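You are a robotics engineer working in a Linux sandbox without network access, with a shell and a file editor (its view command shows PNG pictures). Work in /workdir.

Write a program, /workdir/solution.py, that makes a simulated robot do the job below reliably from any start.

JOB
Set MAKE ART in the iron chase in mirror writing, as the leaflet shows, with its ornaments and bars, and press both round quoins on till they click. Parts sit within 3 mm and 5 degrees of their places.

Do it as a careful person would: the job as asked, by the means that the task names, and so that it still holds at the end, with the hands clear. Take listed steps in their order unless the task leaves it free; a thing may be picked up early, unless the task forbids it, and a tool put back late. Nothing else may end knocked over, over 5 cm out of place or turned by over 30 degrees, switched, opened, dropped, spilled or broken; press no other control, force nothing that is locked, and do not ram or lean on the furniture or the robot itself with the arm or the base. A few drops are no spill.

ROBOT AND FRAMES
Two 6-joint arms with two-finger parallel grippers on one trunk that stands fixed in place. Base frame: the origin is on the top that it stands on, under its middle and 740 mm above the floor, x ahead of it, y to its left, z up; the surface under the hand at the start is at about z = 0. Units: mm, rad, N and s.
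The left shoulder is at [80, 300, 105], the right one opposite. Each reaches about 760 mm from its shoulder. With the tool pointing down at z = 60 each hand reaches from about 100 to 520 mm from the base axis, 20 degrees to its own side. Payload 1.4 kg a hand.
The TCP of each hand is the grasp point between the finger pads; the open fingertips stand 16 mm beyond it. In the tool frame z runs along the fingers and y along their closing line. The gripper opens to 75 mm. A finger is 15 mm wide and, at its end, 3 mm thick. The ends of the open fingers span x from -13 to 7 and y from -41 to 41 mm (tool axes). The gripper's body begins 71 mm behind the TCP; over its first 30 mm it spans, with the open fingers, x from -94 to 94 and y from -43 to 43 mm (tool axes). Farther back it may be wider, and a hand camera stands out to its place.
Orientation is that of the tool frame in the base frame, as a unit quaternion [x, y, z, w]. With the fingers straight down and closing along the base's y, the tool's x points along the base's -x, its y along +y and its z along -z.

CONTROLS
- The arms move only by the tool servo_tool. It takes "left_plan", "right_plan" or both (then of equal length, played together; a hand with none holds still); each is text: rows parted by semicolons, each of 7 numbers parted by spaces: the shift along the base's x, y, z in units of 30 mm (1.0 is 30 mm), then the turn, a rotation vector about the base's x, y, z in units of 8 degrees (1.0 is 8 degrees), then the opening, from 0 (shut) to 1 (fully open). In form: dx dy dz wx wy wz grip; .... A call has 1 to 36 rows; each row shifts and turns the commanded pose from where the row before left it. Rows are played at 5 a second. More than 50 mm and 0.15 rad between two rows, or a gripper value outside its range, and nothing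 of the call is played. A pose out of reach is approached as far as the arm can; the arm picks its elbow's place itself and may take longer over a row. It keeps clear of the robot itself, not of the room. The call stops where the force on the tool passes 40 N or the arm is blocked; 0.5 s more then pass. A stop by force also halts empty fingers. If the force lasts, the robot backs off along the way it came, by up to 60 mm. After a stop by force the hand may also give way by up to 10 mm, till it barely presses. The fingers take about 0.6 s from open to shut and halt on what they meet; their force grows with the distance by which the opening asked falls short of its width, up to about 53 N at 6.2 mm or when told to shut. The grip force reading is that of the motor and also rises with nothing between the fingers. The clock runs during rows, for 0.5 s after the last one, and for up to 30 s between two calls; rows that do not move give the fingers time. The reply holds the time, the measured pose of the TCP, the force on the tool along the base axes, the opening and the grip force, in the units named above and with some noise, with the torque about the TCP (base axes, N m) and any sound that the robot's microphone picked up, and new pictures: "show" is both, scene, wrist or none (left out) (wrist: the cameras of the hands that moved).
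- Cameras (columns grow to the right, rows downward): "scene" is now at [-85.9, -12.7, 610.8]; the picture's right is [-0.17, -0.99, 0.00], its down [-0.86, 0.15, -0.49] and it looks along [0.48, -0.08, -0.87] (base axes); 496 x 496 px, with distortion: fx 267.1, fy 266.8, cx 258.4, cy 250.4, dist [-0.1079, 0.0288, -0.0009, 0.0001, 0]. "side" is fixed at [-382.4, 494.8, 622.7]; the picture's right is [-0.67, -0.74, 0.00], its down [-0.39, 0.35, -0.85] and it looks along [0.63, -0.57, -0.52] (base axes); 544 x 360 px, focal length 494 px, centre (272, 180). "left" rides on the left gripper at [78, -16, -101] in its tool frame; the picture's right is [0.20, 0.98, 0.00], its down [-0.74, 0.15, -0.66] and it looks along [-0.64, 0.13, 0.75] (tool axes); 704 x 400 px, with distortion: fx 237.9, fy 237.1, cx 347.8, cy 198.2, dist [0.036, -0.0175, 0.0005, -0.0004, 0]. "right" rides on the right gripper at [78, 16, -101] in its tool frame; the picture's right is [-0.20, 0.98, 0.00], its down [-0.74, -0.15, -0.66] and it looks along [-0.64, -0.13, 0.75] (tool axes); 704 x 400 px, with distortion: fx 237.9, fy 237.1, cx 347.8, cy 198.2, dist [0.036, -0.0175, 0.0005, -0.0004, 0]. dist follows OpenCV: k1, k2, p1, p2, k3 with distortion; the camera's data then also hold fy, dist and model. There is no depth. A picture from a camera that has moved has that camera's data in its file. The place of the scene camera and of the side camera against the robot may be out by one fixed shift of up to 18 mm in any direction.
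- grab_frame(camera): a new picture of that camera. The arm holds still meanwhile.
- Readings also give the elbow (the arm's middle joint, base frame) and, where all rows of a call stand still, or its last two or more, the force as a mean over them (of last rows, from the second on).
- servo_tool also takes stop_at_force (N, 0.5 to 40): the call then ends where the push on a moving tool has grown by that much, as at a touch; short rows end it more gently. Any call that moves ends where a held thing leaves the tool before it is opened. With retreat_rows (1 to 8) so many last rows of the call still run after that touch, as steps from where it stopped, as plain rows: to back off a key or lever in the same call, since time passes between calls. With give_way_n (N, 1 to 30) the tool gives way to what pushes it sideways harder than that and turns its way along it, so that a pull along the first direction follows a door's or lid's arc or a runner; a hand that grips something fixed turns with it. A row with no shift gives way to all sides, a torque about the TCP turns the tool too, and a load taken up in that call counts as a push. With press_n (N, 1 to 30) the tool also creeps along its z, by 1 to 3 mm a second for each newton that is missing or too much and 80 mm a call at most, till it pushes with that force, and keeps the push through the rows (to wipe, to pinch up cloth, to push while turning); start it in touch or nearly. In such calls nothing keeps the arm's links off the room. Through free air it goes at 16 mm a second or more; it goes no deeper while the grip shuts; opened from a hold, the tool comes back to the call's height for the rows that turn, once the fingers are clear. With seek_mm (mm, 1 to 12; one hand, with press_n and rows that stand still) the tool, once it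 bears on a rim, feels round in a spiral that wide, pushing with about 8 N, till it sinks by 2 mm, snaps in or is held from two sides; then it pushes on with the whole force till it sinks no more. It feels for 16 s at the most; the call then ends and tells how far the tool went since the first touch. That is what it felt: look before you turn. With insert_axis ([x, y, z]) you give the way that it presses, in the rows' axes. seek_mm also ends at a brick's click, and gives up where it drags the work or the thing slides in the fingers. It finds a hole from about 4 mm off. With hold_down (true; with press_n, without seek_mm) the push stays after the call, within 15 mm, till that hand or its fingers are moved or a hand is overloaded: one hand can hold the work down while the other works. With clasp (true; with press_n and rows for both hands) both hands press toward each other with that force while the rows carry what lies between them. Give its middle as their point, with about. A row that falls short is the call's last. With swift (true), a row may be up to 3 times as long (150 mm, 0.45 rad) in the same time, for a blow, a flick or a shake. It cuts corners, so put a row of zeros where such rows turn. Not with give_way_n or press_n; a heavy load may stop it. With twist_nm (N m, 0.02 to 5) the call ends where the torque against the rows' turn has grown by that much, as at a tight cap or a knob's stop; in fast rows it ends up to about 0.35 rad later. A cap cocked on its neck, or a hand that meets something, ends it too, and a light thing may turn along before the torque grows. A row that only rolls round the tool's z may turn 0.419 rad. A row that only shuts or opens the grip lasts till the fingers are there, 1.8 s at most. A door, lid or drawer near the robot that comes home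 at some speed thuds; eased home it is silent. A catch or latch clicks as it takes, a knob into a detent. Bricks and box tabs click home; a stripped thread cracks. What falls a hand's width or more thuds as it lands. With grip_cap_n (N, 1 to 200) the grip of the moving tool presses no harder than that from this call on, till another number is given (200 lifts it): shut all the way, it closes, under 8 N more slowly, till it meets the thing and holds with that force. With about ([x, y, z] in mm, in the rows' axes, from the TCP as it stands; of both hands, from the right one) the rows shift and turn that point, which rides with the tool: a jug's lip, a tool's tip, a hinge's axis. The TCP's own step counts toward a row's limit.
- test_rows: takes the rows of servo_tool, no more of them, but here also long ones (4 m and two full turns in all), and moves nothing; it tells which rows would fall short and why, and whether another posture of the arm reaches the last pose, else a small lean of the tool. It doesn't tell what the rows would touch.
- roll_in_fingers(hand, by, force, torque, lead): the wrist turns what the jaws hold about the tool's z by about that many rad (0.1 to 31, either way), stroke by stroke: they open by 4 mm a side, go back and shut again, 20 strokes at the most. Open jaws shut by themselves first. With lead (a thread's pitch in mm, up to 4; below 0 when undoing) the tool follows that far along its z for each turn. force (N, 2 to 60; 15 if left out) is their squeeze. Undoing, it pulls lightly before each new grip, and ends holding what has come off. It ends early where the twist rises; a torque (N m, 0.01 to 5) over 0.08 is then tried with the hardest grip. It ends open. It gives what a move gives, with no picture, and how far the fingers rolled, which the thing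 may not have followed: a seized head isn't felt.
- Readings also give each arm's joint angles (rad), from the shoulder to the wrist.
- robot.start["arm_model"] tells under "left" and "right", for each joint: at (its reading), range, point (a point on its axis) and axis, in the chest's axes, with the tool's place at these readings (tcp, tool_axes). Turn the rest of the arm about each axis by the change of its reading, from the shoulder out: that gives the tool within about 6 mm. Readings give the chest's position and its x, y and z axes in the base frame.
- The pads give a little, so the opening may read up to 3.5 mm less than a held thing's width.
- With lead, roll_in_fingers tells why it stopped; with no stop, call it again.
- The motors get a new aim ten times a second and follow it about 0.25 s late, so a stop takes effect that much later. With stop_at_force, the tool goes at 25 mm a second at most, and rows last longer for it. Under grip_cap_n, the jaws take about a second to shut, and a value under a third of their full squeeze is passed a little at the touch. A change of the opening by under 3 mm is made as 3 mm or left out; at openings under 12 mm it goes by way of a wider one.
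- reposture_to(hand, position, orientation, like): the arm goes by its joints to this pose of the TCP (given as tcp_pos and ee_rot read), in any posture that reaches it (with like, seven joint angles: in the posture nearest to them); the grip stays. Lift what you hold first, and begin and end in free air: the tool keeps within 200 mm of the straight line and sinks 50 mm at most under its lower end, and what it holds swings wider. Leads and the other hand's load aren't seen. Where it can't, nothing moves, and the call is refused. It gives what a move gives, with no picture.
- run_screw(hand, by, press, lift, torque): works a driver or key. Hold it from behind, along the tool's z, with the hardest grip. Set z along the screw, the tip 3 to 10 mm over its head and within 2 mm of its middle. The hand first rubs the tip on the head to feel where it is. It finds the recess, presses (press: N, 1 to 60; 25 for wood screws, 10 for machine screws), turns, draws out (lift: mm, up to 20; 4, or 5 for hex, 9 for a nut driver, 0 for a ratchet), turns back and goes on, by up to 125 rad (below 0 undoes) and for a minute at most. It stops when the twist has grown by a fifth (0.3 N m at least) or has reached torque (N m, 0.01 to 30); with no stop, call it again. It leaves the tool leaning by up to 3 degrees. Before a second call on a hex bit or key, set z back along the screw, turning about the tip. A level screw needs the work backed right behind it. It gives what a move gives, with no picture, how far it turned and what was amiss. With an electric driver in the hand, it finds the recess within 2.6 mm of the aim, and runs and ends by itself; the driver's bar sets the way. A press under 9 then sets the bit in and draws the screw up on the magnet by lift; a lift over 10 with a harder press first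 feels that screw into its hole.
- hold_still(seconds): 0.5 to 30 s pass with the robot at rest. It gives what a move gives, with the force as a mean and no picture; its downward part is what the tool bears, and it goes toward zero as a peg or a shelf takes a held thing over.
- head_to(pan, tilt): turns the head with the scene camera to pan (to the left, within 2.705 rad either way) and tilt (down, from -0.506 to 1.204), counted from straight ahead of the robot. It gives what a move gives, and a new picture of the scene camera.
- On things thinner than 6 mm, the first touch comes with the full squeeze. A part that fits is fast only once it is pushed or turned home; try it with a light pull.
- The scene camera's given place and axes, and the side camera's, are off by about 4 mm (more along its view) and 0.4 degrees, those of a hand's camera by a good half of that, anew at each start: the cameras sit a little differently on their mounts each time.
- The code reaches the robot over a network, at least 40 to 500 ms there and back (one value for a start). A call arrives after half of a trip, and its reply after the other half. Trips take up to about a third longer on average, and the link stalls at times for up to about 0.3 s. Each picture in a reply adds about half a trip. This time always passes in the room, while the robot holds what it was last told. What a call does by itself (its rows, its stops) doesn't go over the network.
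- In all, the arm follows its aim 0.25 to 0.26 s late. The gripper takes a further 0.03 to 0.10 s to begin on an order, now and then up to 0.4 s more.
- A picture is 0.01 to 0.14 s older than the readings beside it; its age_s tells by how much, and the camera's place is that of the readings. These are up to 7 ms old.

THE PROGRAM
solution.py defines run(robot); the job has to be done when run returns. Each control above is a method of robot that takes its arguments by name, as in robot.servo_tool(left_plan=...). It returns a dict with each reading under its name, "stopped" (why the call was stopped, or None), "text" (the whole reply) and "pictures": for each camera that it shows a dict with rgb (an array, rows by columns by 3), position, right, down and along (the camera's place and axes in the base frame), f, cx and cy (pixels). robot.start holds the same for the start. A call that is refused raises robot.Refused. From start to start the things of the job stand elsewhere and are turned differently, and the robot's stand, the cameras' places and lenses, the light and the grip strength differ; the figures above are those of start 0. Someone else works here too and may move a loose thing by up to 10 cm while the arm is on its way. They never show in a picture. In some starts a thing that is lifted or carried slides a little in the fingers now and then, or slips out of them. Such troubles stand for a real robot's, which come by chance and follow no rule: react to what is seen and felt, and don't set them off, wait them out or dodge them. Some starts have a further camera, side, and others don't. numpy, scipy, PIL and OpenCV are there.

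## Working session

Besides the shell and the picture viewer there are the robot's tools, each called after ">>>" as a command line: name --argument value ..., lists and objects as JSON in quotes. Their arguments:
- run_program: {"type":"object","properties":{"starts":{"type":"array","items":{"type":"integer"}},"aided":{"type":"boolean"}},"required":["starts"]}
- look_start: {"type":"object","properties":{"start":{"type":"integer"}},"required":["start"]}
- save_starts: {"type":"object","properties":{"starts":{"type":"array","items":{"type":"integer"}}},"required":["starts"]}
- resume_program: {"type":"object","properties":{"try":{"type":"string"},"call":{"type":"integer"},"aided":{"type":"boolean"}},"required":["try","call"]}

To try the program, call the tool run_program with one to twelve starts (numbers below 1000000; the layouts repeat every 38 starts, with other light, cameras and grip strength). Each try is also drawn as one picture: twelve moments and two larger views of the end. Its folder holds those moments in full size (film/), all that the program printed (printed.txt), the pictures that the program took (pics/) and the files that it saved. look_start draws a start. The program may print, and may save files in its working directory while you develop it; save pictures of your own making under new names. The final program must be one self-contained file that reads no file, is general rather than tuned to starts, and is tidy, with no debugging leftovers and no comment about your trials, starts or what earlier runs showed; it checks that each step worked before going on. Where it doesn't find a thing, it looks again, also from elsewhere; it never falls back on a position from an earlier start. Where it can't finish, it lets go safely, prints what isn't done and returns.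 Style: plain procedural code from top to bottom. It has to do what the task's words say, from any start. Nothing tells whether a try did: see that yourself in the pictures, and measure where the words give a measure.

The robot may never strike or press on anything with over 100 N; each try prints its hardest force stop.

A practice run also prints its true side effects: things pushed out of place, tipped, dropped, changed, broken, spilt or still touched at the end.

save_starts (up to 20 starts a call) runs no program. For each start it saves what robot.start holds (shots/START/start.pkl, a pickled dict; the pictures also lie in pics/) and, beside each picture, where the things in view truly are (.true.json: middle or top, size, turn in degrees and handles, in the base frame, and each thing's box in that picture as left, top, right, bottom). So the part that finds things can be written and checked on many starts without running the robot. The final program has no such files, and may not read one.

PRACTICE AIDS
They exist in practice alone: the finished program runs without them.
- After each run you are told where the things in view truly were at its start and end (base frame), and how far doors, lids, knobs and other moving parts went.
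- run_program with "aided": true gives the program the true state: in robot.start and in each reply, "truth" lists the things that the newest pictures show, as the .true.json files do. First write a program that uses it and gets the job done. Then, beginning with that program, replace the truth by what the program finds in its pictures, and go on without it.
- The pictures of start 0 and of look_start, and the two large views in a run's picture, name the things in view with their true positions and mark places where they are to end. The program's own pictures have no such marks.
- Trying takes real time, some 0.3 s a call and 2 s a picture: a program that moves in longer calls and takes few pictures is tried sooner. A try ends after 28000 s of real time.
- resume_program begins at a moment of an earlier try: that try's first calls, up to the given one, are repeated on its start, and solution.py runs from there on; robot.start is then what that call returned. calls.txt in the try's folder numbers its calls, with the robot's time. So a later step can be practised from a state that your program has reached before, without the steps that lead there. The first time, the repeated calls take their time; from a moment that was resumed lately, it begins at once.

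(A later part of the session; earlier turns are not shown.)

```bash
cd /workdir; cat src/40_room.py src/50_move.py
```

```text
# ---------------------------------------------------------------- room for the hand

def finger_points(opening):
    """Points all over both fingers, in the tool's frame."""
    points = []
    for height in (0, 2, 4, 7, 10, 13, 16, 19, 23, 28, 36, 46, 52, 59, 70):
        thick = np.interp(height, (0, 28.5, 62, 70), (3, 7.5, 21.4, 26))
        back = np.interp(height, (0, 8, 36, 46, 59, 70), (-2, -11, -37, -52, -80, -92))
        for x in np.linspace(back, 6.5, int(min((6.5 - back) / 4, 6)) + 2):
            points += [(x, side * (opening / 2 + depth), 16 - height) for side in (-1, 1) for depth in (0, thick)]
    return np.array(points)


def hand_balls(hand, opening):
    """The hand and wrist as rows of centre and radius, in the tool's frame."""
    fingers = finger_points(opening)
    body = [(x, y, -87, 20) for x in (-74, -52, -30, -8) for y in (-44, -22, 0, 22, 44)]
    body += [(-44, 0, z, 42) for z in (-130, -165, -200, -240)]
    body += [(*MOUNT[hand][1], 18), (50, MOUNT[hand][1][1], -110, 14), (20, MOUNT[hand][1][1], -115, 14)]
    return np.vstack([np.c_[fingers, np.zeros(len(fingers))], body])


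def part_balls(kind, pose):
    """Points on a part's lower and upper rim, as balls without radius."""
    x, y, z = np.array(SIZE[kind]) * (.5, .5, 1)
    rims = [circle(0, 0, h, x, 16) if kind == 'quoin' else outline(corners(x, y, h), 4) for h in (0, z)]
    points = np.vstack([rim[:, :3] for rim in rims] + ([] if kind == 'quoin' else [corners(x, y, 0)]))
    return np.c_[apply(pose, points), np.zeros(len(points))]


def middle_of(kind, pose):
    return apply(pose, (0, 0, SIZE[kind][2] / 2))


def toppled(part):
    return part.pose[2, 2] < .7


def grounded(kind, R, point=(0, 0, 0)):
    """The pose of a part that is turned by R and touches the level of a point, with its middle over that point."""
    rims = part_balls(kind, np.eye(4))[:, :3] * (1, 1, GLYPH_TOP / BLOCK_TOP if kind in GLYPHS else 1)
    return frame(R, point - middle_of(kind, frame(R)) * (1, 1, 0) - (0, 0, (rims @ R[2]).min()))


def at_rest(kind, pose, level=0.):
    """The pose in which a part comes to lie on a level, on the side that is lowest now."""
    if pose[2, 2] > .7:
        return levelled(pose, level)
    up = pose[2, :3]
    side = up * (1, 1, 0) if kind == 'quoin' and abs(up[2]) < .7 else up * (np.abs(up) == np.abs(up).max())
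    R = pose[:3, :3] @ rot(np.cross(side / np.linalg.norm(side), up))
    return grounded(kind, R, np.r_[middle_of(kind, pose)[:2], level])


def lie_of(part):
    """The pose of a part as it lies, without its place and its turn about the upright."""
    R = at_rest(part.kind, part.pose)[:3, :3]
    x, y, _ = R[:, 2 if abs(R[2, 2]) < .7 else 0]
    return grounded(part.kind, rot([0, 0, -np.arctan2(y, x)]) @ R)


def distances(points, boxes):
    """How far each point is from the nearest box; inside one it is below zero."""
    least = np.full(points.shape[:-1], np.inf)
    for into, low, high in boxes:
        local = apply(into, points)
        beyond = np.maximum(low - local, local - high)
        least = np.minimum(least, np.linalg.norm(np.maximum(beyond, 0), axis=-1) + np.minimum(beyond.max(-1), 0))
    return least


def clearance(poses, balls, boxes):
    """The least distance between the boxes and the balls, carried to each of the poses."""
    return (distances(np.array([apply(T, balls[:, :3]) for T in poses]), boxes) - balls[:, 3]).min()


def lowest(pose, balls):
    return (apply(pose, balls[:, :3])[:, 2] - balls[:, 3]).min()


def robot_boxes():
    """The mast of the head and the feet of the arms."""
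    boxes = [box(flat(0, 0, yaw), (-52, -52, -50), (52, 22, 60)) for yaw in np.arange(8) * np.pi / 4]
    boxes.append(box(frame(rot([0, -.28, 0]), (0, 0, 40)), (-32, -32, 0), (32, 32, 600)))
    for hand in HANDS:
        foot = shift(*BASE[hand][:2], 0)
        boxes += [box(foot, (-52, -52, -50), (52, 52, 150)), box(foot, (-42, -105, -50), (42, 105, 22))]
    return boxes


def drawn_back(boxes, part):
    """The boxes, each made so much narrower that it is clear of a part which seems to reach into it."""
    rim = part_balls(part.kind, part.pose)[:, :3] * (1, 1, 0)
    backs = [max(0., 5 - distances(rim, [one]).min()) * np.array([1, 1, 0]) for one in boxes]
    return [(into, low + back, high - back) for (into, low, high), back in zip(boxes, backs)]


def pose_of(job, part):
    return part.pose if part.seat is None else job.chase @ part.seat


def obstacles(job, arm=None, near=None, without=None):
    """Boxes for all that the arm's hand must not meet; with near, parts far from that point are left out."""
    boxes = drawn_back(robot_boxes(), without) if without is not None and without.seat is None else robot_boxes()
    boxes += job.furniture + chase_boxes(job.chase)[:4]
    boxes += [box(flat(*BASE[other.hand][:2], other.rest), (-170, -65, 125), (265, 65, 480))
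              for other in job.arms.values() if arm is not None and other is not arm]
    boxes += [box(job.chase, (x - 3, y - 3, 0), (x + 3, y + 3, PIN_TOP)) for x, y in PINS]
    for part in job.parts:
        if part is without or part.held:
            continue
        pose = pose_of(job, part)
        if near is None or np.linalg.norm(pose[:2, 3] - near[:2]) < 220:
            into, low, high = part_box(part.kind, pose)
            boxes.append((into, low, high + (0, 0, 1.5 if part.kind in GLYPHS else 0)))
    return boxes


def foot_room(hand, poses):
    """About how much nearer to the foot of an arm the robot would let this hand come, at each of the poses."""
    balls = np.array([(-20, 22, -54, 108), (-20, -22, -54, 108), (*MOUNT[hand][1], 76), (-2, 0, 6, 75)])
    points = np.einsum('pij,nj->pni', poses[:, :3, :3], balls[:, :3]) + poses[:, None, :3, 3]
    points -= np.where(points[..., 1:2] > 0, BASE['left'], BASE['right'])
    points[..., 2] = np.maximum(points[..., 2] - 19, 0)
    return (np.linalg.norm(points, axis=2) - balls[:, 3]).min(1)


def wrist_room(job, hand, poses):
    """How far the housing that stands out ahead of the wrist is from the leaflet and the wall, at each pose."""
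    poses = np.array(poses)
    joints = ik(hand, poses)
    yaw, pitch = joints[:, 0], joints[:, 1:4].sum(1)
    ahead = np.c_[np.cos(yaw) * np.cos(pitch), np.sin(yaw) * np.cos(pitch), -np.sin(pitch)]
    return distances(poses[:, :3, :3] @ WRIST_AT + poses[:, :3, 3] + 50 * ahead, job.furniture) - 55


def reachable(job, arm, poses, margin=.04):
    poses = np.array(poses)
    return (joint_room(ik(arm.hand, poses) - job.belief[arm.slots]) > margin) & (foot_room(arm.hand, poses) > -20)


def raised(pose, by):
    return shift(0, 0, by) @ pose


# ---------------------------------------------------------------- moving an arm

def read_joints(hand, reply):
    return ik(hand, frame(Rotation.from_quat(reply[hand + '_ee_rot']).as_matrix(), reply[hand + '_tcp_pos']))


def new_arm(hand, reply):
    """q is the joints' reading, aim their command, and play what the links lag behind the reading. troubles are
    postures in which a step went wrong, and levels are points of the table as this arm has measured them."""
    q, first = read_joints(hand, reply), 6 * HANDS.index(hand)
    return Record(hand=hand, slots=slice(first, first + 6), q=q, aim=q.copy(), play=np.zeros(6),
                  mount=frame(rot(MOUNT[hand][0]), MOUNT[hand][1]), opening=reply[hand + '_opening'],
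                  asked=75., load=None, troubles=[], levels=[], parked=False, rest=.6 * np.sign(BASE[hand][1]))


def true_joints(job, arm):
    return arm.q + job.belief[arm.slots] + arm.play


def tool_pose(job, arm):
    return fk(arm.hand, true_joints(job, arm))


def lose(job, part, pose, why='lost sight of the %s'):
    """Forgets a part that may not be where it was thought to be, and notes where to look for it."""
    job.parts = [other for other in job.parts if other is not part]
    job.lost_at = pose[:3, 3] * (1, 1, 0)
    job.lost_kinds.add(part.kind)
    for arm in job.arms.values():
        if arm.load is part:
            arm.load = None
    raise Setback(why % part.kind)


def rows_for(hand, a, b):
    step = twist_between(fk(hand, a), fk(hand, b))
    return int(max(np.linalg.norm(step[:3]) / 38, np.linalg.norm(step[3:]) / .125)) + 1


def rows_through(arm, commands):
    """The plan that takes the arm's command through these joint angles, one row for each."""
    poses = [fk(arm.hand, q) for q in [arm.aim, *commands]]
    rows = [np.r_[(b[:3, 3] - a[:3, 3]) / 30, np.degrees(turn_of(b[:3, :3] @ a[:3, :3].T)) / 8, arm.asked / 75]
            for a, b in zip(poses, poses[1:])]
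    return {arm.hand + '_plan': '; '.join(' '.join('%.5f' % value for value in row) for row in rows)}


def playable(job, arm, commands):
    """How many of these joint commands the robot would play before the arm came too near to its own body."""
    places = np.array([fk(arm.hand, q)[:3, 3] for q in commands])
    if np.abs(np.subtract(commands, arm.aim)).max() == 0 or distances(places, robot_boxes()).min() > 170:
        return len(commands)
    short = re.search(r'fall short: row (\d+)', job.robot.test_rows(**rows_through(arm, commands))['text'])
    return int(short[1]) - 1 if short else len(commands)


def send(job, arm, commands, still=2, **options):
    """Plays one row for each of the joint commands, then rows that stand still, and takes the readings."""
    stops = [arm.aim] + [np.clip(q, JOINT_LOW, JOINT_HIGH) for q in commands]
    commands = [q for a, b in zip(stops, stops[1:]) for q in np.linspace(a, b, rows_for(arm.hand, a, b) + 1)[1:]]
    commands += [stops[-1]] * still
    while commands:
        batch, commands = commands[:36], commands[36:]
        count = playable(job, arm, batch)
        barred, batch = count < len(batch), batch[:count] or [arm.aim]
        reply = job.robot.servo_tool(**rows_through(arm, batch), **options)
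        q = read_joints(arm.hand, reply)
        arm.play = np.clip(arm.play - q + arm.q, -BACKLASH, BACKLASH)
        arm.q, arm.opening, arm.parked = q, reply[arm.hand + '_opening'], False
        arm.aim = q if reply['stopped'] else batch[-1]
        trace('send', job, arm, reply)  #D
        if barred: trace('say', job, 'BARRED', count)  #D
        job.clicked |= re.search('heard:.*(snap|click)', reply['text']) is not None
        reply['stopped'] = reply['stopped'] or barred or 'out of reach' in reply['text']
        if reply['stopped']:
            break
    if arm.load is not None and arm.asked == 0:
        if reply['stopped'] and still > 1:
            send(job, arm, [], still=1)
        if arm.opening < arm.load.width - 7:
            job.fallen = arm.load.kind
            lose(job, arm.load, tool_pose(job, arm), 'the %s slipped out of the fingers')
    return reply


def friction(arm, q):
    return FRICTION + PER_REACH * np.linalg.norm(fk(arm.hand, q)[:2, 3] - BASE[arm.hand][:2])


def follow(job, arm, path, ease_off=True):
    """Takes the arm through true joint angles, with commands that make up for friction and backlash.
    ease_off first takes back what the command lies beyond something that the hand has met."""
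    here, play, lead, commands = true_joints(job, arm), arm.play, arm.aim - arm.q, []
    if ease_off:
        lead = np.clip(lead, *1.5 * friction(arm, here))
    for q in path:
        step, (back, forth) = q - here, friction(arm, q)
        moving = np.abs(step) > (.0008, .001, .0015, .0015, .002, .003)
        needed = np.where(step > 0, np.maximum(forth, lead - step / 2), np.minimum(back, lead - step / 2))
        lead, play = np.where(moving, needed, lead), np.where(moving, -np.sign(step) * BACKLASH, play)
        if not commands:
            commands.append(here - job.belief[arm.slots] - play + lead)
        here = np.where(moving, q, here)
        commands.append(here - job.belief[arm.slots] - play + lead)
    return send(job, arm, commands)


def runs_free(arm):
    """Notes that the hand touches nothing, so that the command can't lie much beyond the friction."""
    lead, band = arm.aim - arm.q, friction(arm, arm.q)
    arm.aim = arm.q + np.clip(.8 * lead + .2 * np.clip(lead, *band), *2.5 * band)


def slacken(job, arm):
    """Puts the command of each joint in the middle of its friction, where the joint holds best."""
    send(job, arm, [arm.q + friction(arm, arm.q).mean(0)])


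def straight(hand, start, goal, step):
    """Joint angles along the straight line between two poses of the tool, so many mm apart."""
    way, turn = goal[:3, 3] - start[:3, 3], turn_of(goal[:3, :3] @ start[:3, :3].T)
    count = int(max(np.linalg.norm(way) / step, np.linalg.norm(turn) / .06)) + 1
    return list(ik(hand, np.array([frame(rot(turn * share) @ start[:3, :3], start[:3, 3] + way * share)
                                   for share in np.linspace(0, 1, count + 1)[1:]])))


def glide(job, arm, goal, step=8., ease_off=True):
    return follow(job, arm, straight(arm.hand, tool_pose(job, arm), goal, step), ease_off)


def fine_joints(hand, q, goal, slack=0.):
    """Joint angles that give the fingertips their place and turn in goal while base and elbow stay as in q, and
    the shoulder too if that leaves the height within slack. The hand tilts a little, but as friction holds those
    joints fast, the move ends more exactly than one of all joints."""
    for which in (WRIST, WRIST + SHOULDER):
        found = q.copy()
        for _ in range(4):
            pose, origins, axes = chain(hand, found)
            tip = apply(pose, TIP)
            off = np.r_[turn_of(goal[:3, :3] @ pose[:3, :3].T)[2], apply(goal, TIP) - tip]
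            slopes = np.c_[axes[:, 2], np.cross(axes, tip - origins)][which, :len(which)]
            found[which] += np.clip(np.linalg.solve(slopes.T, off[:len(which)]), -.2, .2)
        if abs(off[3]) < slack:
            break
    return found


def above(arm, goal, up):
    """The pose so far over the goal from which a fine move gets there without a tilt."""
    return fk(arm.hand, fine_joints(arm.hand, ik(arm.hand, goal), raised(goal, up)))


def creep(job, arm, goal, which=SHOULDER + WRIST, slack=0., ease_off=True):
    """Makes a fine move, or only the share that some joints have in it."""
    here = true_joints(job, arm)
    there = np.where(np.isin(range(6), which), fine_joints(arm.hand, here, goal, slack), here)
    rows = int(np.linalg.norm((fk(arm.hand, there) - fk(arm.hand, here))[:3, 3]) / 4) + 1
    return follow(job, arm, np.linspace(here, there, rows + 1)[1:], ease_off)


def miss(job, arm, goal):
    """How far the fingertips are from a pose, sideways and upward. A turn counts as it shows 50 mm away."""
    pose = tool_pose(job, arm)
    off, turn = apply(pose, TIP) - apply(goal, TIP), turn_of(pose[:3, :3] @ goal[:3, :3].T)
    return max(np.linalg.norm(off[:2]), 50 * abs(turn[2])), off[2]


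def settle(job, arm, goal, within, slack=2.5):
    """Moves the tool to a pose and corrects it by the readings. Tells whether it got there or met something."""
    for attempt in range(6):
        aside, over = miss(job, arm, goal)
        fine = fine_joints(arm.hand, true_joints(job, arm), goal, slack)
        near = np.linalg.norm(twist_between(goal, fk(arm.hand, fine))[3:]) < .03 + .008 * attempt
        trace('settle', job, arm, attempt, aside, over, near)  #D
        if near and aside < within + .3 * attempt and abs(over) < slack + .2 * attempt:
            return True
        if attempt == 5 or attempt > 0 and over > slack + (6.5 if attempt == 1 else 2.5):
            trace('say', job, 'BLOCKED' if attempt < 5 else 'UNSETTLED', aside, over)  #D
            return aside < within + 3 and abs(over) < slack + 2.5
        if near:
            reply = creep(job, arm, goal, slack=slack, ease_off=attempt == 0)
        else:
            reply = glide(job, arm, goal, ease_off=attempt == 0)
        if reply['stopped']:
            return False


def lead_for(hand, q, point, force):
    """How far the commands must lie beyond the joints for a point of the tool to push with a force."""
    pose, origins, axes = chain(hand, q)
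    return np.cross(axes, apply(pose, point) - origins) @ force / STIFFNESS


def bear(job, arm, point, force):
    """Pushes with a point of the tool with a force, given along the base's axes, and eases off again."""
    lead = lead_for(arm.hand, true_joints(job, arm), point, force)
    ramp = list(np.linspace(0, 1, int(np.linalg.norm(force) / 3) + 4)[1:])
    rest = arm.q + np.clip(arm.aim - arm.q, *friction(arm, arm.q))
    if send(job, arm, [rest + share * lead for share in ramp + [1] * 4 + ramp[::-2]] + [arm.q])['stopped']:
        send(job, arm, np.linspace(arm.aim, arm.q, 5)[1:])


def set_opening(job, arm, opening):
    arm.asked = float(np.clip(opening, 0, 75))
    return send(job, arm, [], still=4)


def balls_of(arm):
    balls = hand_balls(arm.hand, max(arm.opening, arm.asked))
    return balls if arm.load is None else np.vstack([balls, part_balls(arm.load.kind, arm.load.in_hand)])


def swing(hand, start, goal, balls):
    """Poses from start to goal, even in the joints and in the height of the hand's lowest point."""
    q0, q1 = ik(hand, start), ik(hand, goal)
    coarse = [fk(hand, q) for q in np.linspace(q0, q1, 7)]
    need = max(max(np.linalg.norm(d[:3]) / 30, np.linalg.norm(d[3:]) / .115)
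               for d in map(twist_between, coarse, coarse[1:]))
    count = int(6 * need) + 1
    heights = np.linspace(lowest(start, balls), lowest(goal, balls), count + 1)
    poses = [fk(hand, q) for q in np.linspace(q0, q1, count + 1)]
    return [raised(T, height - lowest(T, balls)) for T, height in zip(poses, heights)][1:]


def drawn_in(hand, pose, balls, radius, height):
    """The pose pulled toward the arm's foot, with the hand's lowest point at a height."""
    wrist = apply(pose, WRIST_AT) - BASE[hand]
    inward = wrist[:2] * min(0, radius / np.linalg.norm(wrist[:2]) - 1)
    return shift(*inward, height - lowest(pose, balls)) @ pose


def folded(arm, yaw, height=35., lean=.2):
    return tool(BASE[arm.hand] + rot([0, 0, yaw]) @ (185, 0, height), yaw, lean)


def find_route(job, arm, goal, beyond=()):
    """Joint angles that take the hand over the things on the table and round the tall ones, or None.
    The robot must allow them, and the joint angles beyond as well."""
    start, balls = tool_pose(job, arm), balls_of(arm)
    berths = [(boxes, min(wanted, clearance([start, goal], balls, boxes) - 1))
              for boxes, wanted in [(obstacles(job, arm), 8), (job.tins, 8)] + [([b], 28) for b in job.furniture]]
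    wrist_berth = min(22, wrist_room(job, arm.hand, [start, goal]).min() - 1)
    routes = [[]] + [[drawn_in(arm.hand, T, balls, radius, height) for T in ends]
                     for height in (45, 80, 130) for radius in (600, 380, 320, 260, 200)
                     for ends in ([start], [goal], [start, goal])]
    routes += [[folded(arm, ik(arm.hand, T)[0], *high) for T in (start, goal)] for high in ((120, .5), (260, 1.1))]
    best, found = -.7, None
    for route in routes:
        stops = [start] + route + [goal]
        poses = [T for a, b in zip(stops, stops[1:]) for T in swing(arm.hand, a, b, balls)]
        if not reachable(job, arm, poses, .01).all():
            continue
        spare = min((clearance(poses, balls, boxes) - berth) / max(berth, 8) for boxes, berth in berths)
        spare = min(spare, (wrist_room(job, arm.hand, poses).min() - wrist_berth) / 22)
        if spare > best:
            joints = list(ik(arm.hand, np.array(poses)))
            some = joints[::-1 - len(joints) // 28][::-1]
            count = playable(job, arm, np.array(some + list(beyond)) - job.belief[arm.slots])
            if count == len(some) + len(beyond):
                best, found = spare, joints
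            if best >= 0 or len(some) - 1 <= count < len(some) + len(beyond):
                break
    trace('travel', job, arm, best, [round(berth) for _, berth in berths], route)  #D
    return found


def travel(job, arm, goal):
    """Takes the hand to a pose by a clear route. Tells whether it got there."""
    joints = find_route(job, arm, goal)
    if joints is None:
        return False
    joints = [true_joints(job, arm)] + joints
    eased = [np.mean(joints[:2], 0)] + joints[1:-1] + [np.mean(joints[-2:], 0), joints[-1]]
    arrived = not follow(job, arm, eased)['stopped'] and np.abs(miss(job, arm, goal)).max() < 15
    if arrived:
        runs_free(arm)
    return arrived


def rise(job, arm, height=40.):
    """Lifts the hand straight up till its lowest point is at that height, at first by a fine move."""
    for short in (2, 6):
        here, pose = true_joints(job, arm), tool_pose(job, arm)
        lift = height - lowest(pose, balls_of(arm))
        if lift > short:
            far = lift > 18 and reachable(job, arm, [raised(pose, lift)], .01)[0]
            first = fine_joints(arm.hand, here, raised(pose, 15 if far else lift))
            rest = straight(arm.hand, fk(arm.hand, first), raised(pose, lift), 10) if far else []
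            if follow(job, arm, list(np.linspace(here, first, 4)[1:]) + rest)['stopped']:
                outward = rot([0, 0, here[0]]) @ (4 * short, 0, 0)
                glide(job, arm, shift(*outward) @ raised(pose, lift))


def park(job, arm):
    """Folds an arm away to its own side."""
    if arm.parked:
        return
    rise(job, arm)
    side, balls = np.sign(BASE[arm.hand][1]), balls_of(arm)
    for need in (45, 20):
        for yaw in side * np.array([.6, .9, .3, 1.2, 1.5, 0]):
            goal = folded(arm, yaw)
            if clearance([goal], balls, obstacles(job)) > need and travel(job, arm, goal):
                arm.parked, arm.rest = True, yaw
                return
    raise GiveUp('the %s arm finds no way to its resting place' % arm.hand)


def other_hand(hand):
    return HANDS[1 - HANDS.index(hand)]


def use(job, hand):
    """The arm to work with, once the other one is out of the way."""
    park(job, job.arms[other_hand(hand)])
    job.hand = hand
    return job.arms[hand]
```

```bash
cd /workdir; cat src/60_look.py
```

```text
# ---------------------------------------------------------------- looking, and learning the arms' errors from it
# job.belief holds the offsets of both arms' joints, the error of the scene camera's pose, and x, y and turn of
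# the chase; job.doubt is its covariance. Each look at the chase improves both.

SCENE, CHASE = slice(12, 18), slice(18, 21)
FIRST_DOUBT = np.r_[[.04, .015, .015, .04, .04, .04] * 2, [8, 8, 8, .006, .006, .006], [15, 15, .08]]
SLOP = spread_of(.6, .6, .6, .004, .004, .003)


def camera_pose(view, belief):
    if view.arm is None:
        return frame(rot(belief[SCENE][3:]) @ view.told[:3, :3], view.told[:3, 3] + belief[SCENE][:3])
    return fk(view.arm.hand, view.joints + belief[view.arm.slots]) @ view.arm.mount


def look(job, arm):
    reply = send(job, arm, [], still=1, show='wrist')
    view = view_of(reply['pictures'][arm.hand])
    view.arm, view.joints = arm, arm.q + arm.play
    view.pose = camera_pose(view, job.belief)
    mask_gripper(view, arm.mount, arm.opening + (0 if arm.load is None else 2))
    trace('look', job, arm, view, reply)  #D
    return view


def scene_view(job, reply):
    view = view_of(reply['pictures']['scene'])
    view.arm, view.told = None, view.pose
    view.pose = camera_pose(view, job.belief)
    trace('look', job, None, view, reply)  #D
    return view


def find_mount(job, arm):
    """Measures where the hand's camera sits, from the fingers in its picture."""
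    for opening in (75, 55, 65):
        set_opening(job, arm, opening)
        view = view_of(job.robot.grab_frame(camera=arm.hand)['pictures'][arm.hand])
        edges = finger_edges(arm.opening)
        fit = fit_edges(view, inv(arm.mount), spread_of(2.5, 2, 2.5, .002, .002, .002), lambda pose: edges)
        if fit.share > .7:
            arm.mount = inv(fit.pose)
            return
    raise GiveUp('the %s camera does not show its fingers' % arm.hand)


def belief_slopes(job, view, pose_for):
    """How the pose of a thing, as this camera sees it, changes with the belief."""
    seen = inv(camera_pose(view, job.belief)) @ pose_for(job.belief)
    steps = np.diag(FIRST_DOUBT * 1e-3)
    return np.stack([twist_between(seen, inv(camera_pose(view, job.belief + s)) @ pose_for(job.belief + s)) / s.sum()
                     for s in steps], 1)


def covers_for(job, view, pose, without=None):
    """The parts that may hide a thing at that pose, as boxes in its frame."""
    covers = []
    for part in job.parts:
        if part is not without and (not part.held or view.arm is not None and part is view.arm.load):
            at = view.pose @ inv(view.arm.mount) @ part.in_hand if part.held else pose_of(job, part)
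            if np.linalg.norm(at[:2, 3] - pose[:2, 3]) < 200:
                into, low, high = part_box(part.kind, inv(pose) @ at)
                covers.append((into, low - (.3, .3, 0), high + (.3, .3, 1.5)))
    return covers


def see_chase(job, view):
    """Measures the chase in a picture and learns from it. Tells whether it was there."""
    slopes = belief_slopes(job, view, lambda belief: flat(*belief[CHASE]))
    doubt = slopes @ job.doubt @ slopes.T + SLOP
    guess = flat(*job.belief[CHASE])
    fit = fit_thing(view, 'chase', guess, doubt, covers_for(job, view, job.chase))
    trace('fit', job, view, 'chase', fit, doubt)  #D
    if fit.share < (.55 if view.arm is None else .7) or fit.count < 35:
        return False
    gain = job.doubt @ slopes.T @ np.linalg.inv(doubt)
    job.belief = job.belief + gain @ fit.twist
    job.doubt = job.doubt - gain @ (doubt - fit.doubt) @ gain.T
    seen = inv(view.pose) @ fit.pose
    view.pose = camera_pose(view, job.belief)
    job.chase = view.pose @ seen
    return True


def chase_may_have_moved(job, by):
    job.doubt[CHASE, CHASE] += spread_of(by, by, by / 120)


def keep_chase(job, view):
    """Measures the chase in a picture that has to show it."""
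    if not see_chase(job, view):
        chase_may_have_moved(job, 6.)
        if not see_chase(job, view):
            job.chase_lost = True
            raise Setback('lost sight of the chase')


def reads_right(view, kind, pose):
    """Whether a block's face shows its own glyph the right way up, and no other glyph or turn fits it better."""
    if kind not in GLYPHS:
        return True
    half = SIZE[kind][0] / 2 - 1
    grid = np.stack(np.meshgrid(np.arange(-half, half + .1), np.arange(-20., 21), 22., indexing='ij'), -1)[:, :, 0]
    relief, seen = colour_at(view, apply(pose, grid), 'relief', 'seen')
    shown = seen > .99
    if shown.mean() < .55:
        return True
    likeness = {}
    for other in GLYPHS:
        for quarters in range(4):
            glyph = sample(SOFT_GLYPHS[other], ((grid @ rot([0, 0, quarters * np.pi / 2]))[..., :2] + 30) * 5)
            likeness[other, quarters] = -np.corrcoef(glyph[shown], relief[shown])[0, 1] if glyph[shown].any() else 0
    trace('say', None, 'reads', kind, likeness[kind, 0], max(likeness.values()))  #D
    return likeness[kind, 0] > max(.55, max(likeness.values()) - .02)


def wrong_end(view, kind, pose):
    """Whether the top or underside that the view shows of a block or quoin looks like the opposite one.
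    A block has its glyph on top, and a quoin has its bore below."""
    eye, (x, y, z) = apply(inv(pose), view.pose[:3, 3]), SIZE[kind]
    from_above, steps = eye[2] > 0, np.linspace(-.35, .35, 12)
    face = np.stack(np.meshgrid(x * steps, y * steps, z * from_above), -1)[:, :, 0]
    wood, seen = colour_at(view, apply(pose, face), 'block', 'seen')
    if kind in LENGTHWISE or seen.mean() < .6 or abs(eye[2] - z / 2) - z / 2 < .25 * np.linalg.norm(eye):
        return False
    if kind in GLYPHS:
        trace('say', None, 'wood', wood.sum() / seen.sum())  #D
        return (wood.sum() < .75 * seen.sum()) != from_above
    rings = np.array([circle(0, 0, z * from_above, radius, 16)[:, :3] for radius in (BORE / 2, BORE + 3)])
    inner, outer = np.log(sample(view.rgb, pixels(view, apply(inv(view.pose) @ pose, rings)))[..., 1] + 10)
    trace('say', None, 'bore', np.median(np.abs(inner - outer)))  #D
    return (np.median(np.abs(inner - outer)) > .2) == from_above


def in_chase(job, point):
    return (np.abs(apply(inv(job.chase), point)[:2]) < INNER).all()


def level_at(job, arm, point):
    """How high the chase's floor or the table lies at a point, as this arm reckons. Its reckoning of the table is
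    known from the blocks that it has picked."""
    if in_chase(job, point):
        return job.chase[2, 3] + FLOOR
    known = np.array(arm.levels).reshape(-1, 3)
    weights = 1 / (1.5 + (np.linalg.norm(known[:, :2] - point[:2], axis=1) / 80) ** 2)
    return weights @ known[:, 2] / (weights.sum() + .1)


def see_loose(job, view, part, within):
    """Measures a part that lies loose. Tells how well it fits the picture, from 0 if it wasn't there to 1."""
    guess = at_rest(part.kind, part.pose, level_at(job, view.arm, part.pose[:3, 3]))
    slopes, to_part = belief_slopes(job, view, lambda belief: guess), np.kron(np.eye(2), guess[:3, :3].T)
    covers, fit = covers_for(job, view, guess, part) + chase_boxes(inv(guess) @ job.chase), None
    for upward in (3.5,) if part.kind in GLYPHS else (1.5, 5.):
        if fit is None or fit.share < .8:
            doubt = to_part @ spread_of(within, within, upward, .006, .006, within / 30) @ to_part.T
            other = fit_thing(view, part.kind, guess, slopes @ job.doubt @ slopes.T + doubt, covers,
                              plain=toppled(part))
            trace('fit', job, view, part.kind, other, doubt)  #D
            fit = other if fit is None or other.share > fit.share + .1 else fit
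    if fit.share < .55 or fit.count < 20:
        return 0
    if part.kind in GLYPHS and not toppled(part):
        if not reads_right(view, part.kind, fit.pose):
            return 0
    elif not part.flipped and wrong_end(view, part.kind, fit.pose):
        if abs(guess[2, 2]) > .7:
            return 0
        part.flipped = True
        fit.pose = frame(rot([0, 0, np.pi]) @ fit.pose[:3, :3], apply(fit.pose, (0, 0, SIZE[part.kind][2])))
    part.pose = fit.pose
    return fit.share


def lies_beside(view, kind, pose, covers):
    """How far a bar truly lies to the side of a pose whose edge was fitted to the wrong side of it, or else 0."""
    eye, (length, width, top) = apply(inv(pose), view.pose[:3, 3]), SIZE[kind]
    for side in (-width, width):
        strip = line((-.4 * length, side, top), (.4 * length, side, top), 3)[:, :3]
        floor = eye + (strip - eye) * eye[2] / (eye[2] - top)
        colour, seen = colour_at(view, apply(pose, strip)[None], kind, 'seen')
        shown = (seen[0] > .99) & ~hidden(eye, floor, covers + [part_box(kind, np.eye(4))])
        if shown.sum() > 7 and colour[0, shown].mean() > .6:
            return side
    return 0


def see_seated(job, view, part, within):
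    """Measures a part that lies in the chase, which was measured in the same picture. Tells whether it was there,
    or gives None if too little of it could show."""
    guess = job.chase @ part.seat
    covers = covers_for(job, view, guess, part) + chase_boxes(inv(part.seat))[:4]
    upward = 1.5 if part.kind == 'quoin' else .25
    doubt = spread_of(within, within, upward, .003, .003, 1.2 * within / max(SIZE[part.kind]))
    fit = fit_thing(view, part.kind, guess, doubt, covers)
    trace('fit', job, view, part.kind, fit, doubt)  #D
    if fit.share < .5 or fit.count < 15:
        return None if fit.expected < 30 else False
    if not reads_right(view, part.kind, fit.pose):
        return False
    aside = part.kind in LENGTHWISE and lies_beside(view, part.kind, fit.pose, covers_for(job, view, fit.pose, part))
    if aside: trace('say', job, 'BESIDE', part.kind, aside)  #D
    part.seat = levelled(inv(job.chase) @ fit.pose @ shift(0, aside, 0), FLOOR)
    return not aside


def see_held(job, view, part):
    """Measures how a part sits between the fingers."""
    hand = view.pose @ inv(view.arm.mount)
    to_part = np.kron(np.eye(2), part.in_hand[:3, :3].T)
    for doubt in (spread_of(1.5, .4, 1.5, .01, .03, .01), spread_of(5, .4, 5, .01, .15, .01)):
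        fit = fit_thing(view, part.kind, hand @ part.in_hand, to_part @ doubt @ to_part.T, held=True,
                        plain=toppled(part))
        trace('fit', job, view, part.kind, fit, doubt)  #D
        if fit.share > .55 and fit.count >= 15:
            part.in_hand = inv(hand) @ fit.pose
            return True
    return False


def look_pose(job, arm, point, height=130., turn=0., ahead=.36):
    """A pose from which the hand's camera sees a point well, or None. turn is counted from straight outward;
    ahead is the angle from the way of the fingers at which the camera has the point."""
    outward = np.arctan2(*(point[:2] - BASE[arm.hand][:2])[::-1])
    options = sorted((2.5 * abs(angle - ahead) + 2 * abs(lean) + abs(other) + abs(up) / 60, angle, lean, other, up)
                     for angle in (ahead, .18, .55) for lean in (0, .2, .4, .6, -.25, -.5) for up in (0, 50, -35, 100)
                     for other in (0, -.5, .5, -1, 1, -1.5, 1.5))
    poses = []
    for _, angle, lean, other, up in options:
        pose = tool((0, 0, max(height + up, 60)), 0, lean)
        eye = apply(pose, MOUNT[arm.hand][1])
        back = eye[0] + eye[2] * np.tan(lean + angle)
        poses.append(flat(*point[:2], outward + turn + other) @ shift(-back, 0, 0) @ pose)
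    balls, boxes = hand_balls(arm.hand, 75), obstacles(job, arm, point) + job.tins
    for pose, fits in zip(poses, reachable(job, arm, poses, .06) & (wrist_room(job, arm.hand, poses) > 20)):
        if fits and clearance([pose], balls, boxes) > 15 and clearance([pose], balls, job.furniture) > 26:
            return pose
    return None


def look_at(job, arm, point, **how):
    """Takes the hand to where it sees a point, and looks. Gives None if it can't get there."""
    rise(job, arm)
    pose = look_pose(job, arm, point, **how)
    return look(job, arm) if pose is not None and travel(job, arm, pose) else None
```

```bash
cd /workdir; cat src/70_find.py
```

```text
# ---------------------------------------------------------------- finding the chase, the leaflet and the parts

GROUND = np.stack(np.meshgrid(np.arange(-200., 801, 10), np.arange(-850., 851, 10), 0., indexing='ij'), -1)[:, :, 0]
LEAFLET = frame(rot([np.radians(58), 0, 0]))   # the sheet's plane, from the middle of its lower edge
TOUCH = np.ones((3, 3), np.uint8)


def sort_colours(view):
    """Sorts a picture's pixels by their colour against the table's, the bluest of its large bright areas."""
    logs = np.log(cv2.GaussianBlur(view.rgb, (0, 0), .8) + 10)
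    some = logs[::4, ::4][view.free[::4, ::4] > 0]
    some = some[some[:, 1] > np.percentile(some[:, 1], 90) - .6]
    order = np.argsort(some[:, 2] - some[:, 0])
    logs -= np.median(some[order[int(.82 * len(order)):int(.96 * len(order))]], 0)
    light, warm, red = logs[..., 0], logs[..., 0] - logs[..., 2], logs[..., 0] - logs[..., 1]
    colours = {'table': (abs(warm) < .11) & (abs(red) < .1) & (light > -.8),
               'iron': (abs(warm - .23) < .12) & (abs(red - .13) < .07) & (light > -.8) & (light < .1),
               'paper': (abs(warm - .25) < .17) & ((red > .11) | (view.rgb[..., 0] > 240)) & (light > .05),
               'block': (warm > .5) & (red > .35 * warm) & (red < .51 * warm),
               'long bar': (warm > .65) & (red > .52 * warm) & (red < .68 * warm),
               'side bar': warm < -.35,
               'quoin': (warm > .8) & (red > .15 * warm) & (red < .34 * warm),
               'diamond': (warm > .7) & (red > .68 * warm),
               'tree': red < .3 * warm - .2,
               'relief': np.exp(light - np.maximum(0, red - .35)),
               'seen': np.ones_like(light)}
    view.colours = {name: (mask * view.free).astype(np.float32) for name, mask in colours.items()}


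def colour_at(view, points, *names):
    """How much of these colours the view shows at points of the base frame, given as rows and columns."""
    if not hasattr(view, 'colours'):
        sort_colours(view)
    uv = pixels(view, apply(inv(view.pose), points))
    return [sample(view.colours[name], uv) for name in names]


def search_flat(score, low, high):
    """The x, y and turn within a range that score best. score takes a stack of poses."""
    random = np.random.default_rng(1)
    tries, spread = random.uniform(low, high, (12000, 3)), np.array([20, 20, .12])
    for _ in range(8):
        poses = np.tile(np.eye(4), (len(tries), 1, 1))
        poses[:, :3, :3], poses[:, :2, 3] = Rotation.from_euler('z', tries[:, 2:]).as_matrix(), tries[:, :2]
        scores = np.concatenate([score(some) for some in np.array_split(poses, len(poses) // 1000)])
        best = tries[np.argsort(-scores)[:25]]
        tries, spread = np.vstack([best, np.repeat(best, 40, 0) + random.normal(size=(1000, 3)) * spread]), .65 * spread
    return best[0], scores.max()


def shown_share(views, poses, points, name):
    """For each pose, the share of its points that the views show in a colour."""
    placed = np.einsum('pij,nj->pni', poses[:, :3, :3], points) + poses[:, None, :3, 3]
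    return np.mean([colour_at(view, placed, name)[0].mean(1) for view in views], 0)


def find_chase(job, views):
    """Finds the chase in the scene camera's pictures, up to a half turn. Tells whether it did."""
    rim = outline(corners(OUTER[0] - 7, OUTER[1] - 7, WALL_TOP), 20)[:, :3]
    around = outline(corners(OUTER[0] + 14, OUTER[1] + 14, 4), 22)[:, :3]
    middle = outline(corners(45, 35, FLOOR), 40)[:, :3]
    place, score = search_flat(
        lambda poses: shown_share(views, poses, rim, 'iron') + shown_share(views, poses, around, 'table')
        - shown_share(views, poses, np.vstack([rim, middle]), 'table'), (50, -500, 0), (600, 500, np.pi))
    trace('say', job, 'chase found', place, score)  #D
    place[2] = job.belief[CHASE][2] + wrap(place[2] - job.belief[CHASE][2], np.pi)
    job.belief[CHASE], job.chase = place, flat(*place)
    job.doubt[CHASE], job.doubt[:, CHASE] = 0, 0
    job.doubt[CHASE, CHASE] = np.diag(FIRST_DOUBT[CHASE] ** 2)
    return score > .9 and any([see_chase(job, view) for view in views])


def pin_signs(view, chase):
    """How much more the view shows pins where this pose of the chase has them than where a half turn has."""
    signs = []
    for pose in (chase, chase @ flat(0, 0, np.pi)):
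        for (x, y), along in zip(PINS, ((0, 1, 0), (1, 0, 0))):
            points = np.array([[(x, y, z) + step * np.array(along) for z in (6, 9, 12, 15, 17)]
                               for step in np.arange(-14, 15, 2)])
            shade, seen = colour_at(view, apply(pose, points), 'relief', 'seen')
            shade = np.log(shade + .05)
            bump = np.abs(shade[4:-4] - (shade[:-8] + shade[8:]) / 2).mean(1)
            signs.append(bump[1:-1].max() if seen.min() > .99 else np.nan)
    return np.nansum(np.subtract(signs[:2], signs[2:]))


def find_leaflet(job, views):
    """Finds the leaflet, and notes it, the wall behind it and the strip with the tins as things in the way."""
    def sheet(x, y, step):
        return apply(LEAFLET, outline(corners(x, y, 0), step)[:, :3] + (0, 156, 0))

    edge, within, around = sheet(205, 151, 30), sheet(120, 70, 40), sheet(218, 164, 30)
    before = line((-200, -14, 0), (200, -14, 0), 25)[:, :3]
    place, score = search_flat(
        lambda poses: shown_share(views, poses, np.vstack([edge, within]), 'paper')
        - shown_share(views, poses, around, 'paper') - shown_share(views, poses, edge, 'table')
        + .4 * shown_share(views, poses, before, 'table'),
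        (200, -600, -2.7), (800, 600, -.45))
    trace('say', job, 'leaflet found', place, score)  #D
    if score < .55:
        return False
    pose = flat(*place)
    job.furniture = [box(pose @ LEAFLET, (-218, -10, -200), (218, 320, 6)),
                     box(pose, (-2000, 205, 0), (2000, 900, 900))]
    job.tins = [box(pose, (-2000, 50, 0), (2000, 185, 58))]
    return True


def block_templates():
    """Each block's face at each turn, on a grid of 1.5 mm: kinds and turns, the face, and its bare wood."""
    grid = np.stack(np.meshgrid(*[np.arange(-19, 20) * 1.5] * 2, indexing='ij'), -1)
    names, faces, woods = [], [], []
    for kind, glyph in SOFT_GLYPHS.items():
        for yaw in np.arange(48) * np.pi / 24:
            local = grid @ rot([0, 0, yaw])[:2, :2]
            names.append((kind, yaw))
            faces.append((np.abs(local) < np.array(SIZE[kind][:2]) / 2 - .3).all(-1).ravel())
            woods.append(1 - sample(glyph, (local + 30) * 5).ravel())
    return names, np.array(faces, np.float32), np.array(woods, np.float32)


TEMPLATES = block_templates()


def read_block(view, near):
    """The kind, pose and merit of the block that fits best about a point of its underside."""
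    names, faces, woods = TEMPLATES
    grid = np.stack(np.meshgrid(*[np.arange(-33, 34) * 1.5] * 2, 22., indexing='ij'), -1)[:, :, 0] + near
    relief, table, seen, red, green = [
        np.lib.stride_tricks.sliding_window_view(image, (39, 39)).reshape(29 * 29, -1)
        for image in colour_at(view, grid, 'relief', 'table', 'seen', 'diamond', 'tree')]
    weights = faces / faces.sum(1, keepdims=True)
    pattern = woods - (weights * woods).sum(1, keepdims=True)
    pattern /= np.sqrt((weights * pattern ** 2).sum(1, keepdims=True))
    spread = np.sqrt(np.maximum(relief ** 2 @ weights.T - (relief @ weights.T) ** 2, .01))
    merit = relief @ (weights * pattern).T / spread - (table + 3 * (1 - seen)) @ weights.T
    for kind, colour in (('diamond', red), ('tree', green)):
        wanted = np.array([name[0] == kind for name in names])
        shown = np.minimum(colour @ weights.T / .08, 1)
        merit -= .3 * np.abs(shown - wanted)
    at, which = np.unravel_index(merit.argmax(), merit.shape)
    x, y = near[:2] + 1.5 * (np.array(divmod(at, 29)) - 14)
    return names[which][0], flat(x, y, names[which][1], near[2]), merit.max()


def ground_under(view):
    """A grid of 3 mm on the table round a hand's camera, and how aslant the camera sees each of its points."""
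    grid = np.stack(np.meshgrid(*[np.arange(-110, 111) * 3.] * 2, 0., indexing='ij'), -1)[:, :, 0]
    return grid + (*view.pose[:2, 3], 0), np.linalg.norm(grid, axis=2) / view.pose[2, 3]


def sightings(view):
    """The kind, rough pose and merit of each quoin, bar and upright block that a hand's camera shows well."""
    grid, slant = ground_under(view)
    steep = slant < 1.6
    wood = cv2.GaussianBlur(colour_at(view, grid + (0, 0, 16), 'block')[0], (0, 0), 4)
    peaks = (wood > .15) & (wood == cv2.dilate(wood, np.ones((9, 9)))) & steep & (cv2.blur(wood, (41, 41)) < .45)
    found = [read_block(view, near) for near in grid[peaks]]
    for kind in ('long bar', 'side bar', 'quoin'):
        mask = (colour_at(view, grid + (0, 0, .65 * SIZE[kind][2]), kind)[0] > .5).astype(np.uint8)
        count, labels = cv2.connectedComponents(cv2.morphologyEx(mask, cv2.MORPH_CLOSE, TOUCH))
        for blob in (labels == k for k in range(1, count) if steep[labels == k].mean() > .5):
            points, flank = grid[blob], SIZE[kind][2] * slant[blob].mean()
            _, sizes, axes = np.linalg.svd(points[:, :2] - points[:, :2].mean(0), full_matrices=False)
            length, width = np.resize(sizes, 2) * np.sqrt(12 / len(points))
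            if -17 < length - SIZE[kind][0] < max(17, 8 + flank) and 8 < width < max(36, 22 + flank):
                found.append((kind, flat(*points[:, :2].mean(0), np.arctan2(*axes[0, ::-1])), .8))
    return sorted((sighting for sighting in found if sighting[2] > .67), key=lambda sighting: -sighting[2])


def new_part(kind, pose):
    """seat is its pose in the chase once it lies there, and place the number of its place in the form."""
    return Record(kind=kind, pose=pose, seat=None, place=None, held=False, relayed=False, flipped=False,
                  done=False, merit=0., pushes=[])


def loose_parts(job, kind=None):
    return [part for part in job.parts if part.seat is None and not part.held and kind in (None, part.kind)]


def note_ground(job, view):
    job.bare |= colour_at(view, GROUND, 'table')[0] > .9


def table_top(job):
    """Which points of the ground lie on the table."""
    bare = cv2.morphologyEx(job.bare.astype(np.uint8), cv2.MORPH_OPEN, np.ones((5, 5), np.uint8))
    return cv2.fillConvexPoly(np.zeros_like(bare), cv2.convexHull(cv2.findNonZero(bare)), 1) > 0


def likeliest_lie(job, view, kind, near):
    """The block or quoin, whichever way up, that best explains a patch of colour about a point; or None.
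    That can only be told from well above."""
    slant, best, found = (.95, 0., None) if kind == 'quoin' else (1.2, 1.08, None)
    if np.linalg.norm(view.pose[:2, 3] - near[:2]) > slant * view.pose[2, 3]:
        return None
    middle, level = np.array([0, 0, SIZE[kind][2] / 2]), level_at(job, view.arm, near)
    colour, third = ('quoin', (0, 0, 0)) if kind == 'quoin' else ('block', (0, np.pi / 2, 0))
    rims = part_balls(kind, np.eye(4))[::2, :3] - middle
    for turn in ((np.pi, 0, 0), (np.pi / 2, 0, 0), third):
        lie = grounded(kind, rot(turn), (0, 0, level))
        inner, outer = [apply(lie, middle + rims * (1 + by / np.array(SIZE[kind]))) for by in (-5, 7)]
        place, score = search_flat(
            lambda poses: shown_share([view], poses, inner, colour) - .6 * shown_share([view], poses, outer, colour),
            (*near[:2] - 22, 0), (*near[:2] + 22, 2 * np.pi))
        for yaw in np.arange(12 if kind == 'quoin' and abs(lie[2, 2]) < .7 else 1) * np.pi / 6:
            part = new_part(kind, flat(*place) @ flat(0, 0, yaw) @ lie)
            share = see_loose(job, view, part, 3.)
            trace('say', job, 'lie', kind, turn, score, share)  #D
            if share and share + score / 2 > best:
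                best, found = share + score / 2, part
    return found


def note_toppled(job, view, kind):
    """Adds a block that a hand's camera shows on its side or upside down: a small patch of wood in full view."""
    grid, slant = ground_under(view)
    grid = grid + (0, 0, 12)
    known = [part_box(part.kind, pose_of(job, part)) for part in job.parts if not part.held] + job.furniture
    unknown = (distances(grid, known) > 4) & ~hidden(view.pose[:3, 3], grid.reshape(-1, 3), known).reshape(slant.shape)
    wood, seen = colour_at(view, grid, 'block', 'seen')
    patch = cv2.GaussianBlur(wood * unknown, (0, 0), 4)
    peaks = (patch > .25) & (patch == cv2.dilate(patch, np.ones((13, 13)))) & (slant < 1.3)
    for near in grid[peaks & (cv2.blur(patch, (41, 41)) < .23) & (cv2.blur(seen, (19, 19)) > .93)][:4]:
        part = likeliest_lie(job, view, kind, near)
        if part is not None and distances(middle_of(kind, part.pose), known) > 5:
            return job.parts.append(part)


def note_parts(job, view, without=None):
    """Adds the loose parts that a hand's camera shows to those that are known. Those of a kind that has been lost
    may lie any way up."""
    note_ground(job, view)
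    for kind, pose, merit in sightings(view):
        known = job.parts
        twins = [part for part in known
                 if not part.held and np.linalg.norm(middle_of(part.kind, pose_of(job, part))[:2] - pose[:2, 3]) < 22]
        # A glyph that is read from above outweighs the guess that a block has toppled there.
        rivals = [part for part in twins if not (toppled(part) and {kind, part.kind} <= set(GLYPHS))]
        settled = any(part is without or part.seat is not None or toppled(part)
                      or part.merit >= merit and part.kind != kind for part in rivals)
        unlikely = in_chase(job, pose[:3, 3]) and kind not in job.lost_kinds.intersection(lacking(job))
        if settled or unlikely or hidden(view.pose[:3, 3], pose[None, :3, 3], job.furniture)[0]:
            continue
        job.parts = [other for other in known if not any(other is twin for twin in twins)]
        if kind == 'quoin' and kind in job.lost_kinds:
            seen = likeliest_lie(job, view, kind, pose[:3, 3])
        else:
            guesses = [new_part(kind, pose @ flat(0, 0, turn)) for turn in ((0, np.pi) if kind in GLYPHS else (0,))]
            seen = next((guess for guess in guesses if see_loose(job, view, guess, 4.)), None)
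        if seen is None:
            job.parts = known
            continue
        part = next((rival for rival in rivals if rival.kind == kind), seen)
        turn = min(turns_of(kind), key=lambda turn: abs(yaw_of(inv(part.pose) @ seen.pose @ turn)))
        part.pose, part.merit = seen.pose @ turn, max(merit, part.merit)
        job.parts.append(part)
    for kind in job.lost_kinds.intersection(lacking(job), GLYPHS):
        note_toppled(job, view, kind)


def scene_views(job, pans):
    return [scene_view(job, job.robot.head_to(pan=float(pan), tilt=1.1)) for pan in pans]


def survey(job, found):
    """Takes pictures with the scene camera, in more and more directions, till found(job, views) holds."""
    pan = job.robot.start['head pan, tilt'][0]
    for pans in ((pan,), (pan + .35, pan - .35), (.7, 0, -.7)):
        views = scene_views(job, pans)
        if found(job, views):
            return views
    raise GiveUp('the scene camera does not show the chase or the leaflet')


def find_chase_again(job):
    for arm in job.arms.values():
        park(job, arm)
    survey(job, find_chase)
    job.chase_lost = False


def calibrate(job, hand):
    """Looks at the chase from several sides, which shows the offsets of the arm's joints. Gives the good views."""
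    sights = []
    for x, y, height, turn in ((0, 0, 150, 0), (0, 0, 90, 1.1), (0, 0, 90, -1.1), (-60, 0, 70, 0), (0, 60, 120, .5),
                               (0, -60, 70, -.5), (40, 0, 130, 0), (-40, 40, 160, -.8), (-40, -40, 160, .8)):
        view = look_at(job, use(job, hand), job.chase[:3, 3] + (x, y, 0), height=height, turn=turn)
        if view is not None and see_chase(job, view):
            sights.append((view, job.chase))
        elif view is not None:
            find_chase_again(job)
        if len(sights) == 5:
            break
    return sights


def lacking(job):
    """The kinds of which fewer parts are known than the form needs."""
    kinds = [place[0] for place in PLACES]
    return [kind for kind in SIZE if sum(part.kind == kind for part in job.parts) < kinds.count(kind)]


def search_table(job, turn):
    """Looks for the parts that are lacking: first where the scene camera shows colour, then where it shows nothing.
    turn is the side from which the hands look."""
    for arm in job.arms.values():
        park(job, arm)
    job.bare[:] = False
    interest = np.ones(job.bare.shape, np.float32)
    for view in scene_views(job, (.7, -.7, 0)):
        note_ground(job, view)
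        coloured = sum(colour_at(view, GROUND + (0, 0, 12), 'block', 'long bar', 'side bar', 'quoin'))
        behind = hidden(view.pose[:3, 3], GROUND.reshape(-1, 3), job.furniture).reshape(coloured.shape)
        interest = np.maximum(interest, 300 * coloured * ~behind * (cv2.blur(coloured, (11, 11)) < .4))
    nearness = {hand: np.linalg.norm(GROUND[..., :2] - BASE[hand][:2], axis=2) for hand in HANDS}
    interest *= table_top(job) & (np.minimum(*nearness.values()) < 680) & (GROUND[..., 0] > -50)
    for _ in range(40):
        interest[job.bare & (interest <= 1) | (distances(GROUND + (0, 0, 8), obstacles(job)) < 16)] = 0
        dense = cv2.GaussianBlur(interest, (0, 0), 3.5)
        if not lacking(job) or dense.max() < .12:
            return
        cell = np.unravel_index(np.argmax(dense * (1 + 3 * (nearness[job.hand] < 420))), dense.shape)
        point = GROUND[cell]
        for hand in sorted(HANDS, key=lambda hand: nearness[hand][cell] - 60 * (hand == job.hand)):
            if look_pose(job, job.arms[hand], point, turn=turn) is not None:
                view = look_at(job, use(job, hand), point, turn=turn)
                if view is not None:
                    note_parts(job, view)
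                    break
        interest[np.linalg.norm(GROUND - point, axis=2) < 50] = 0
```

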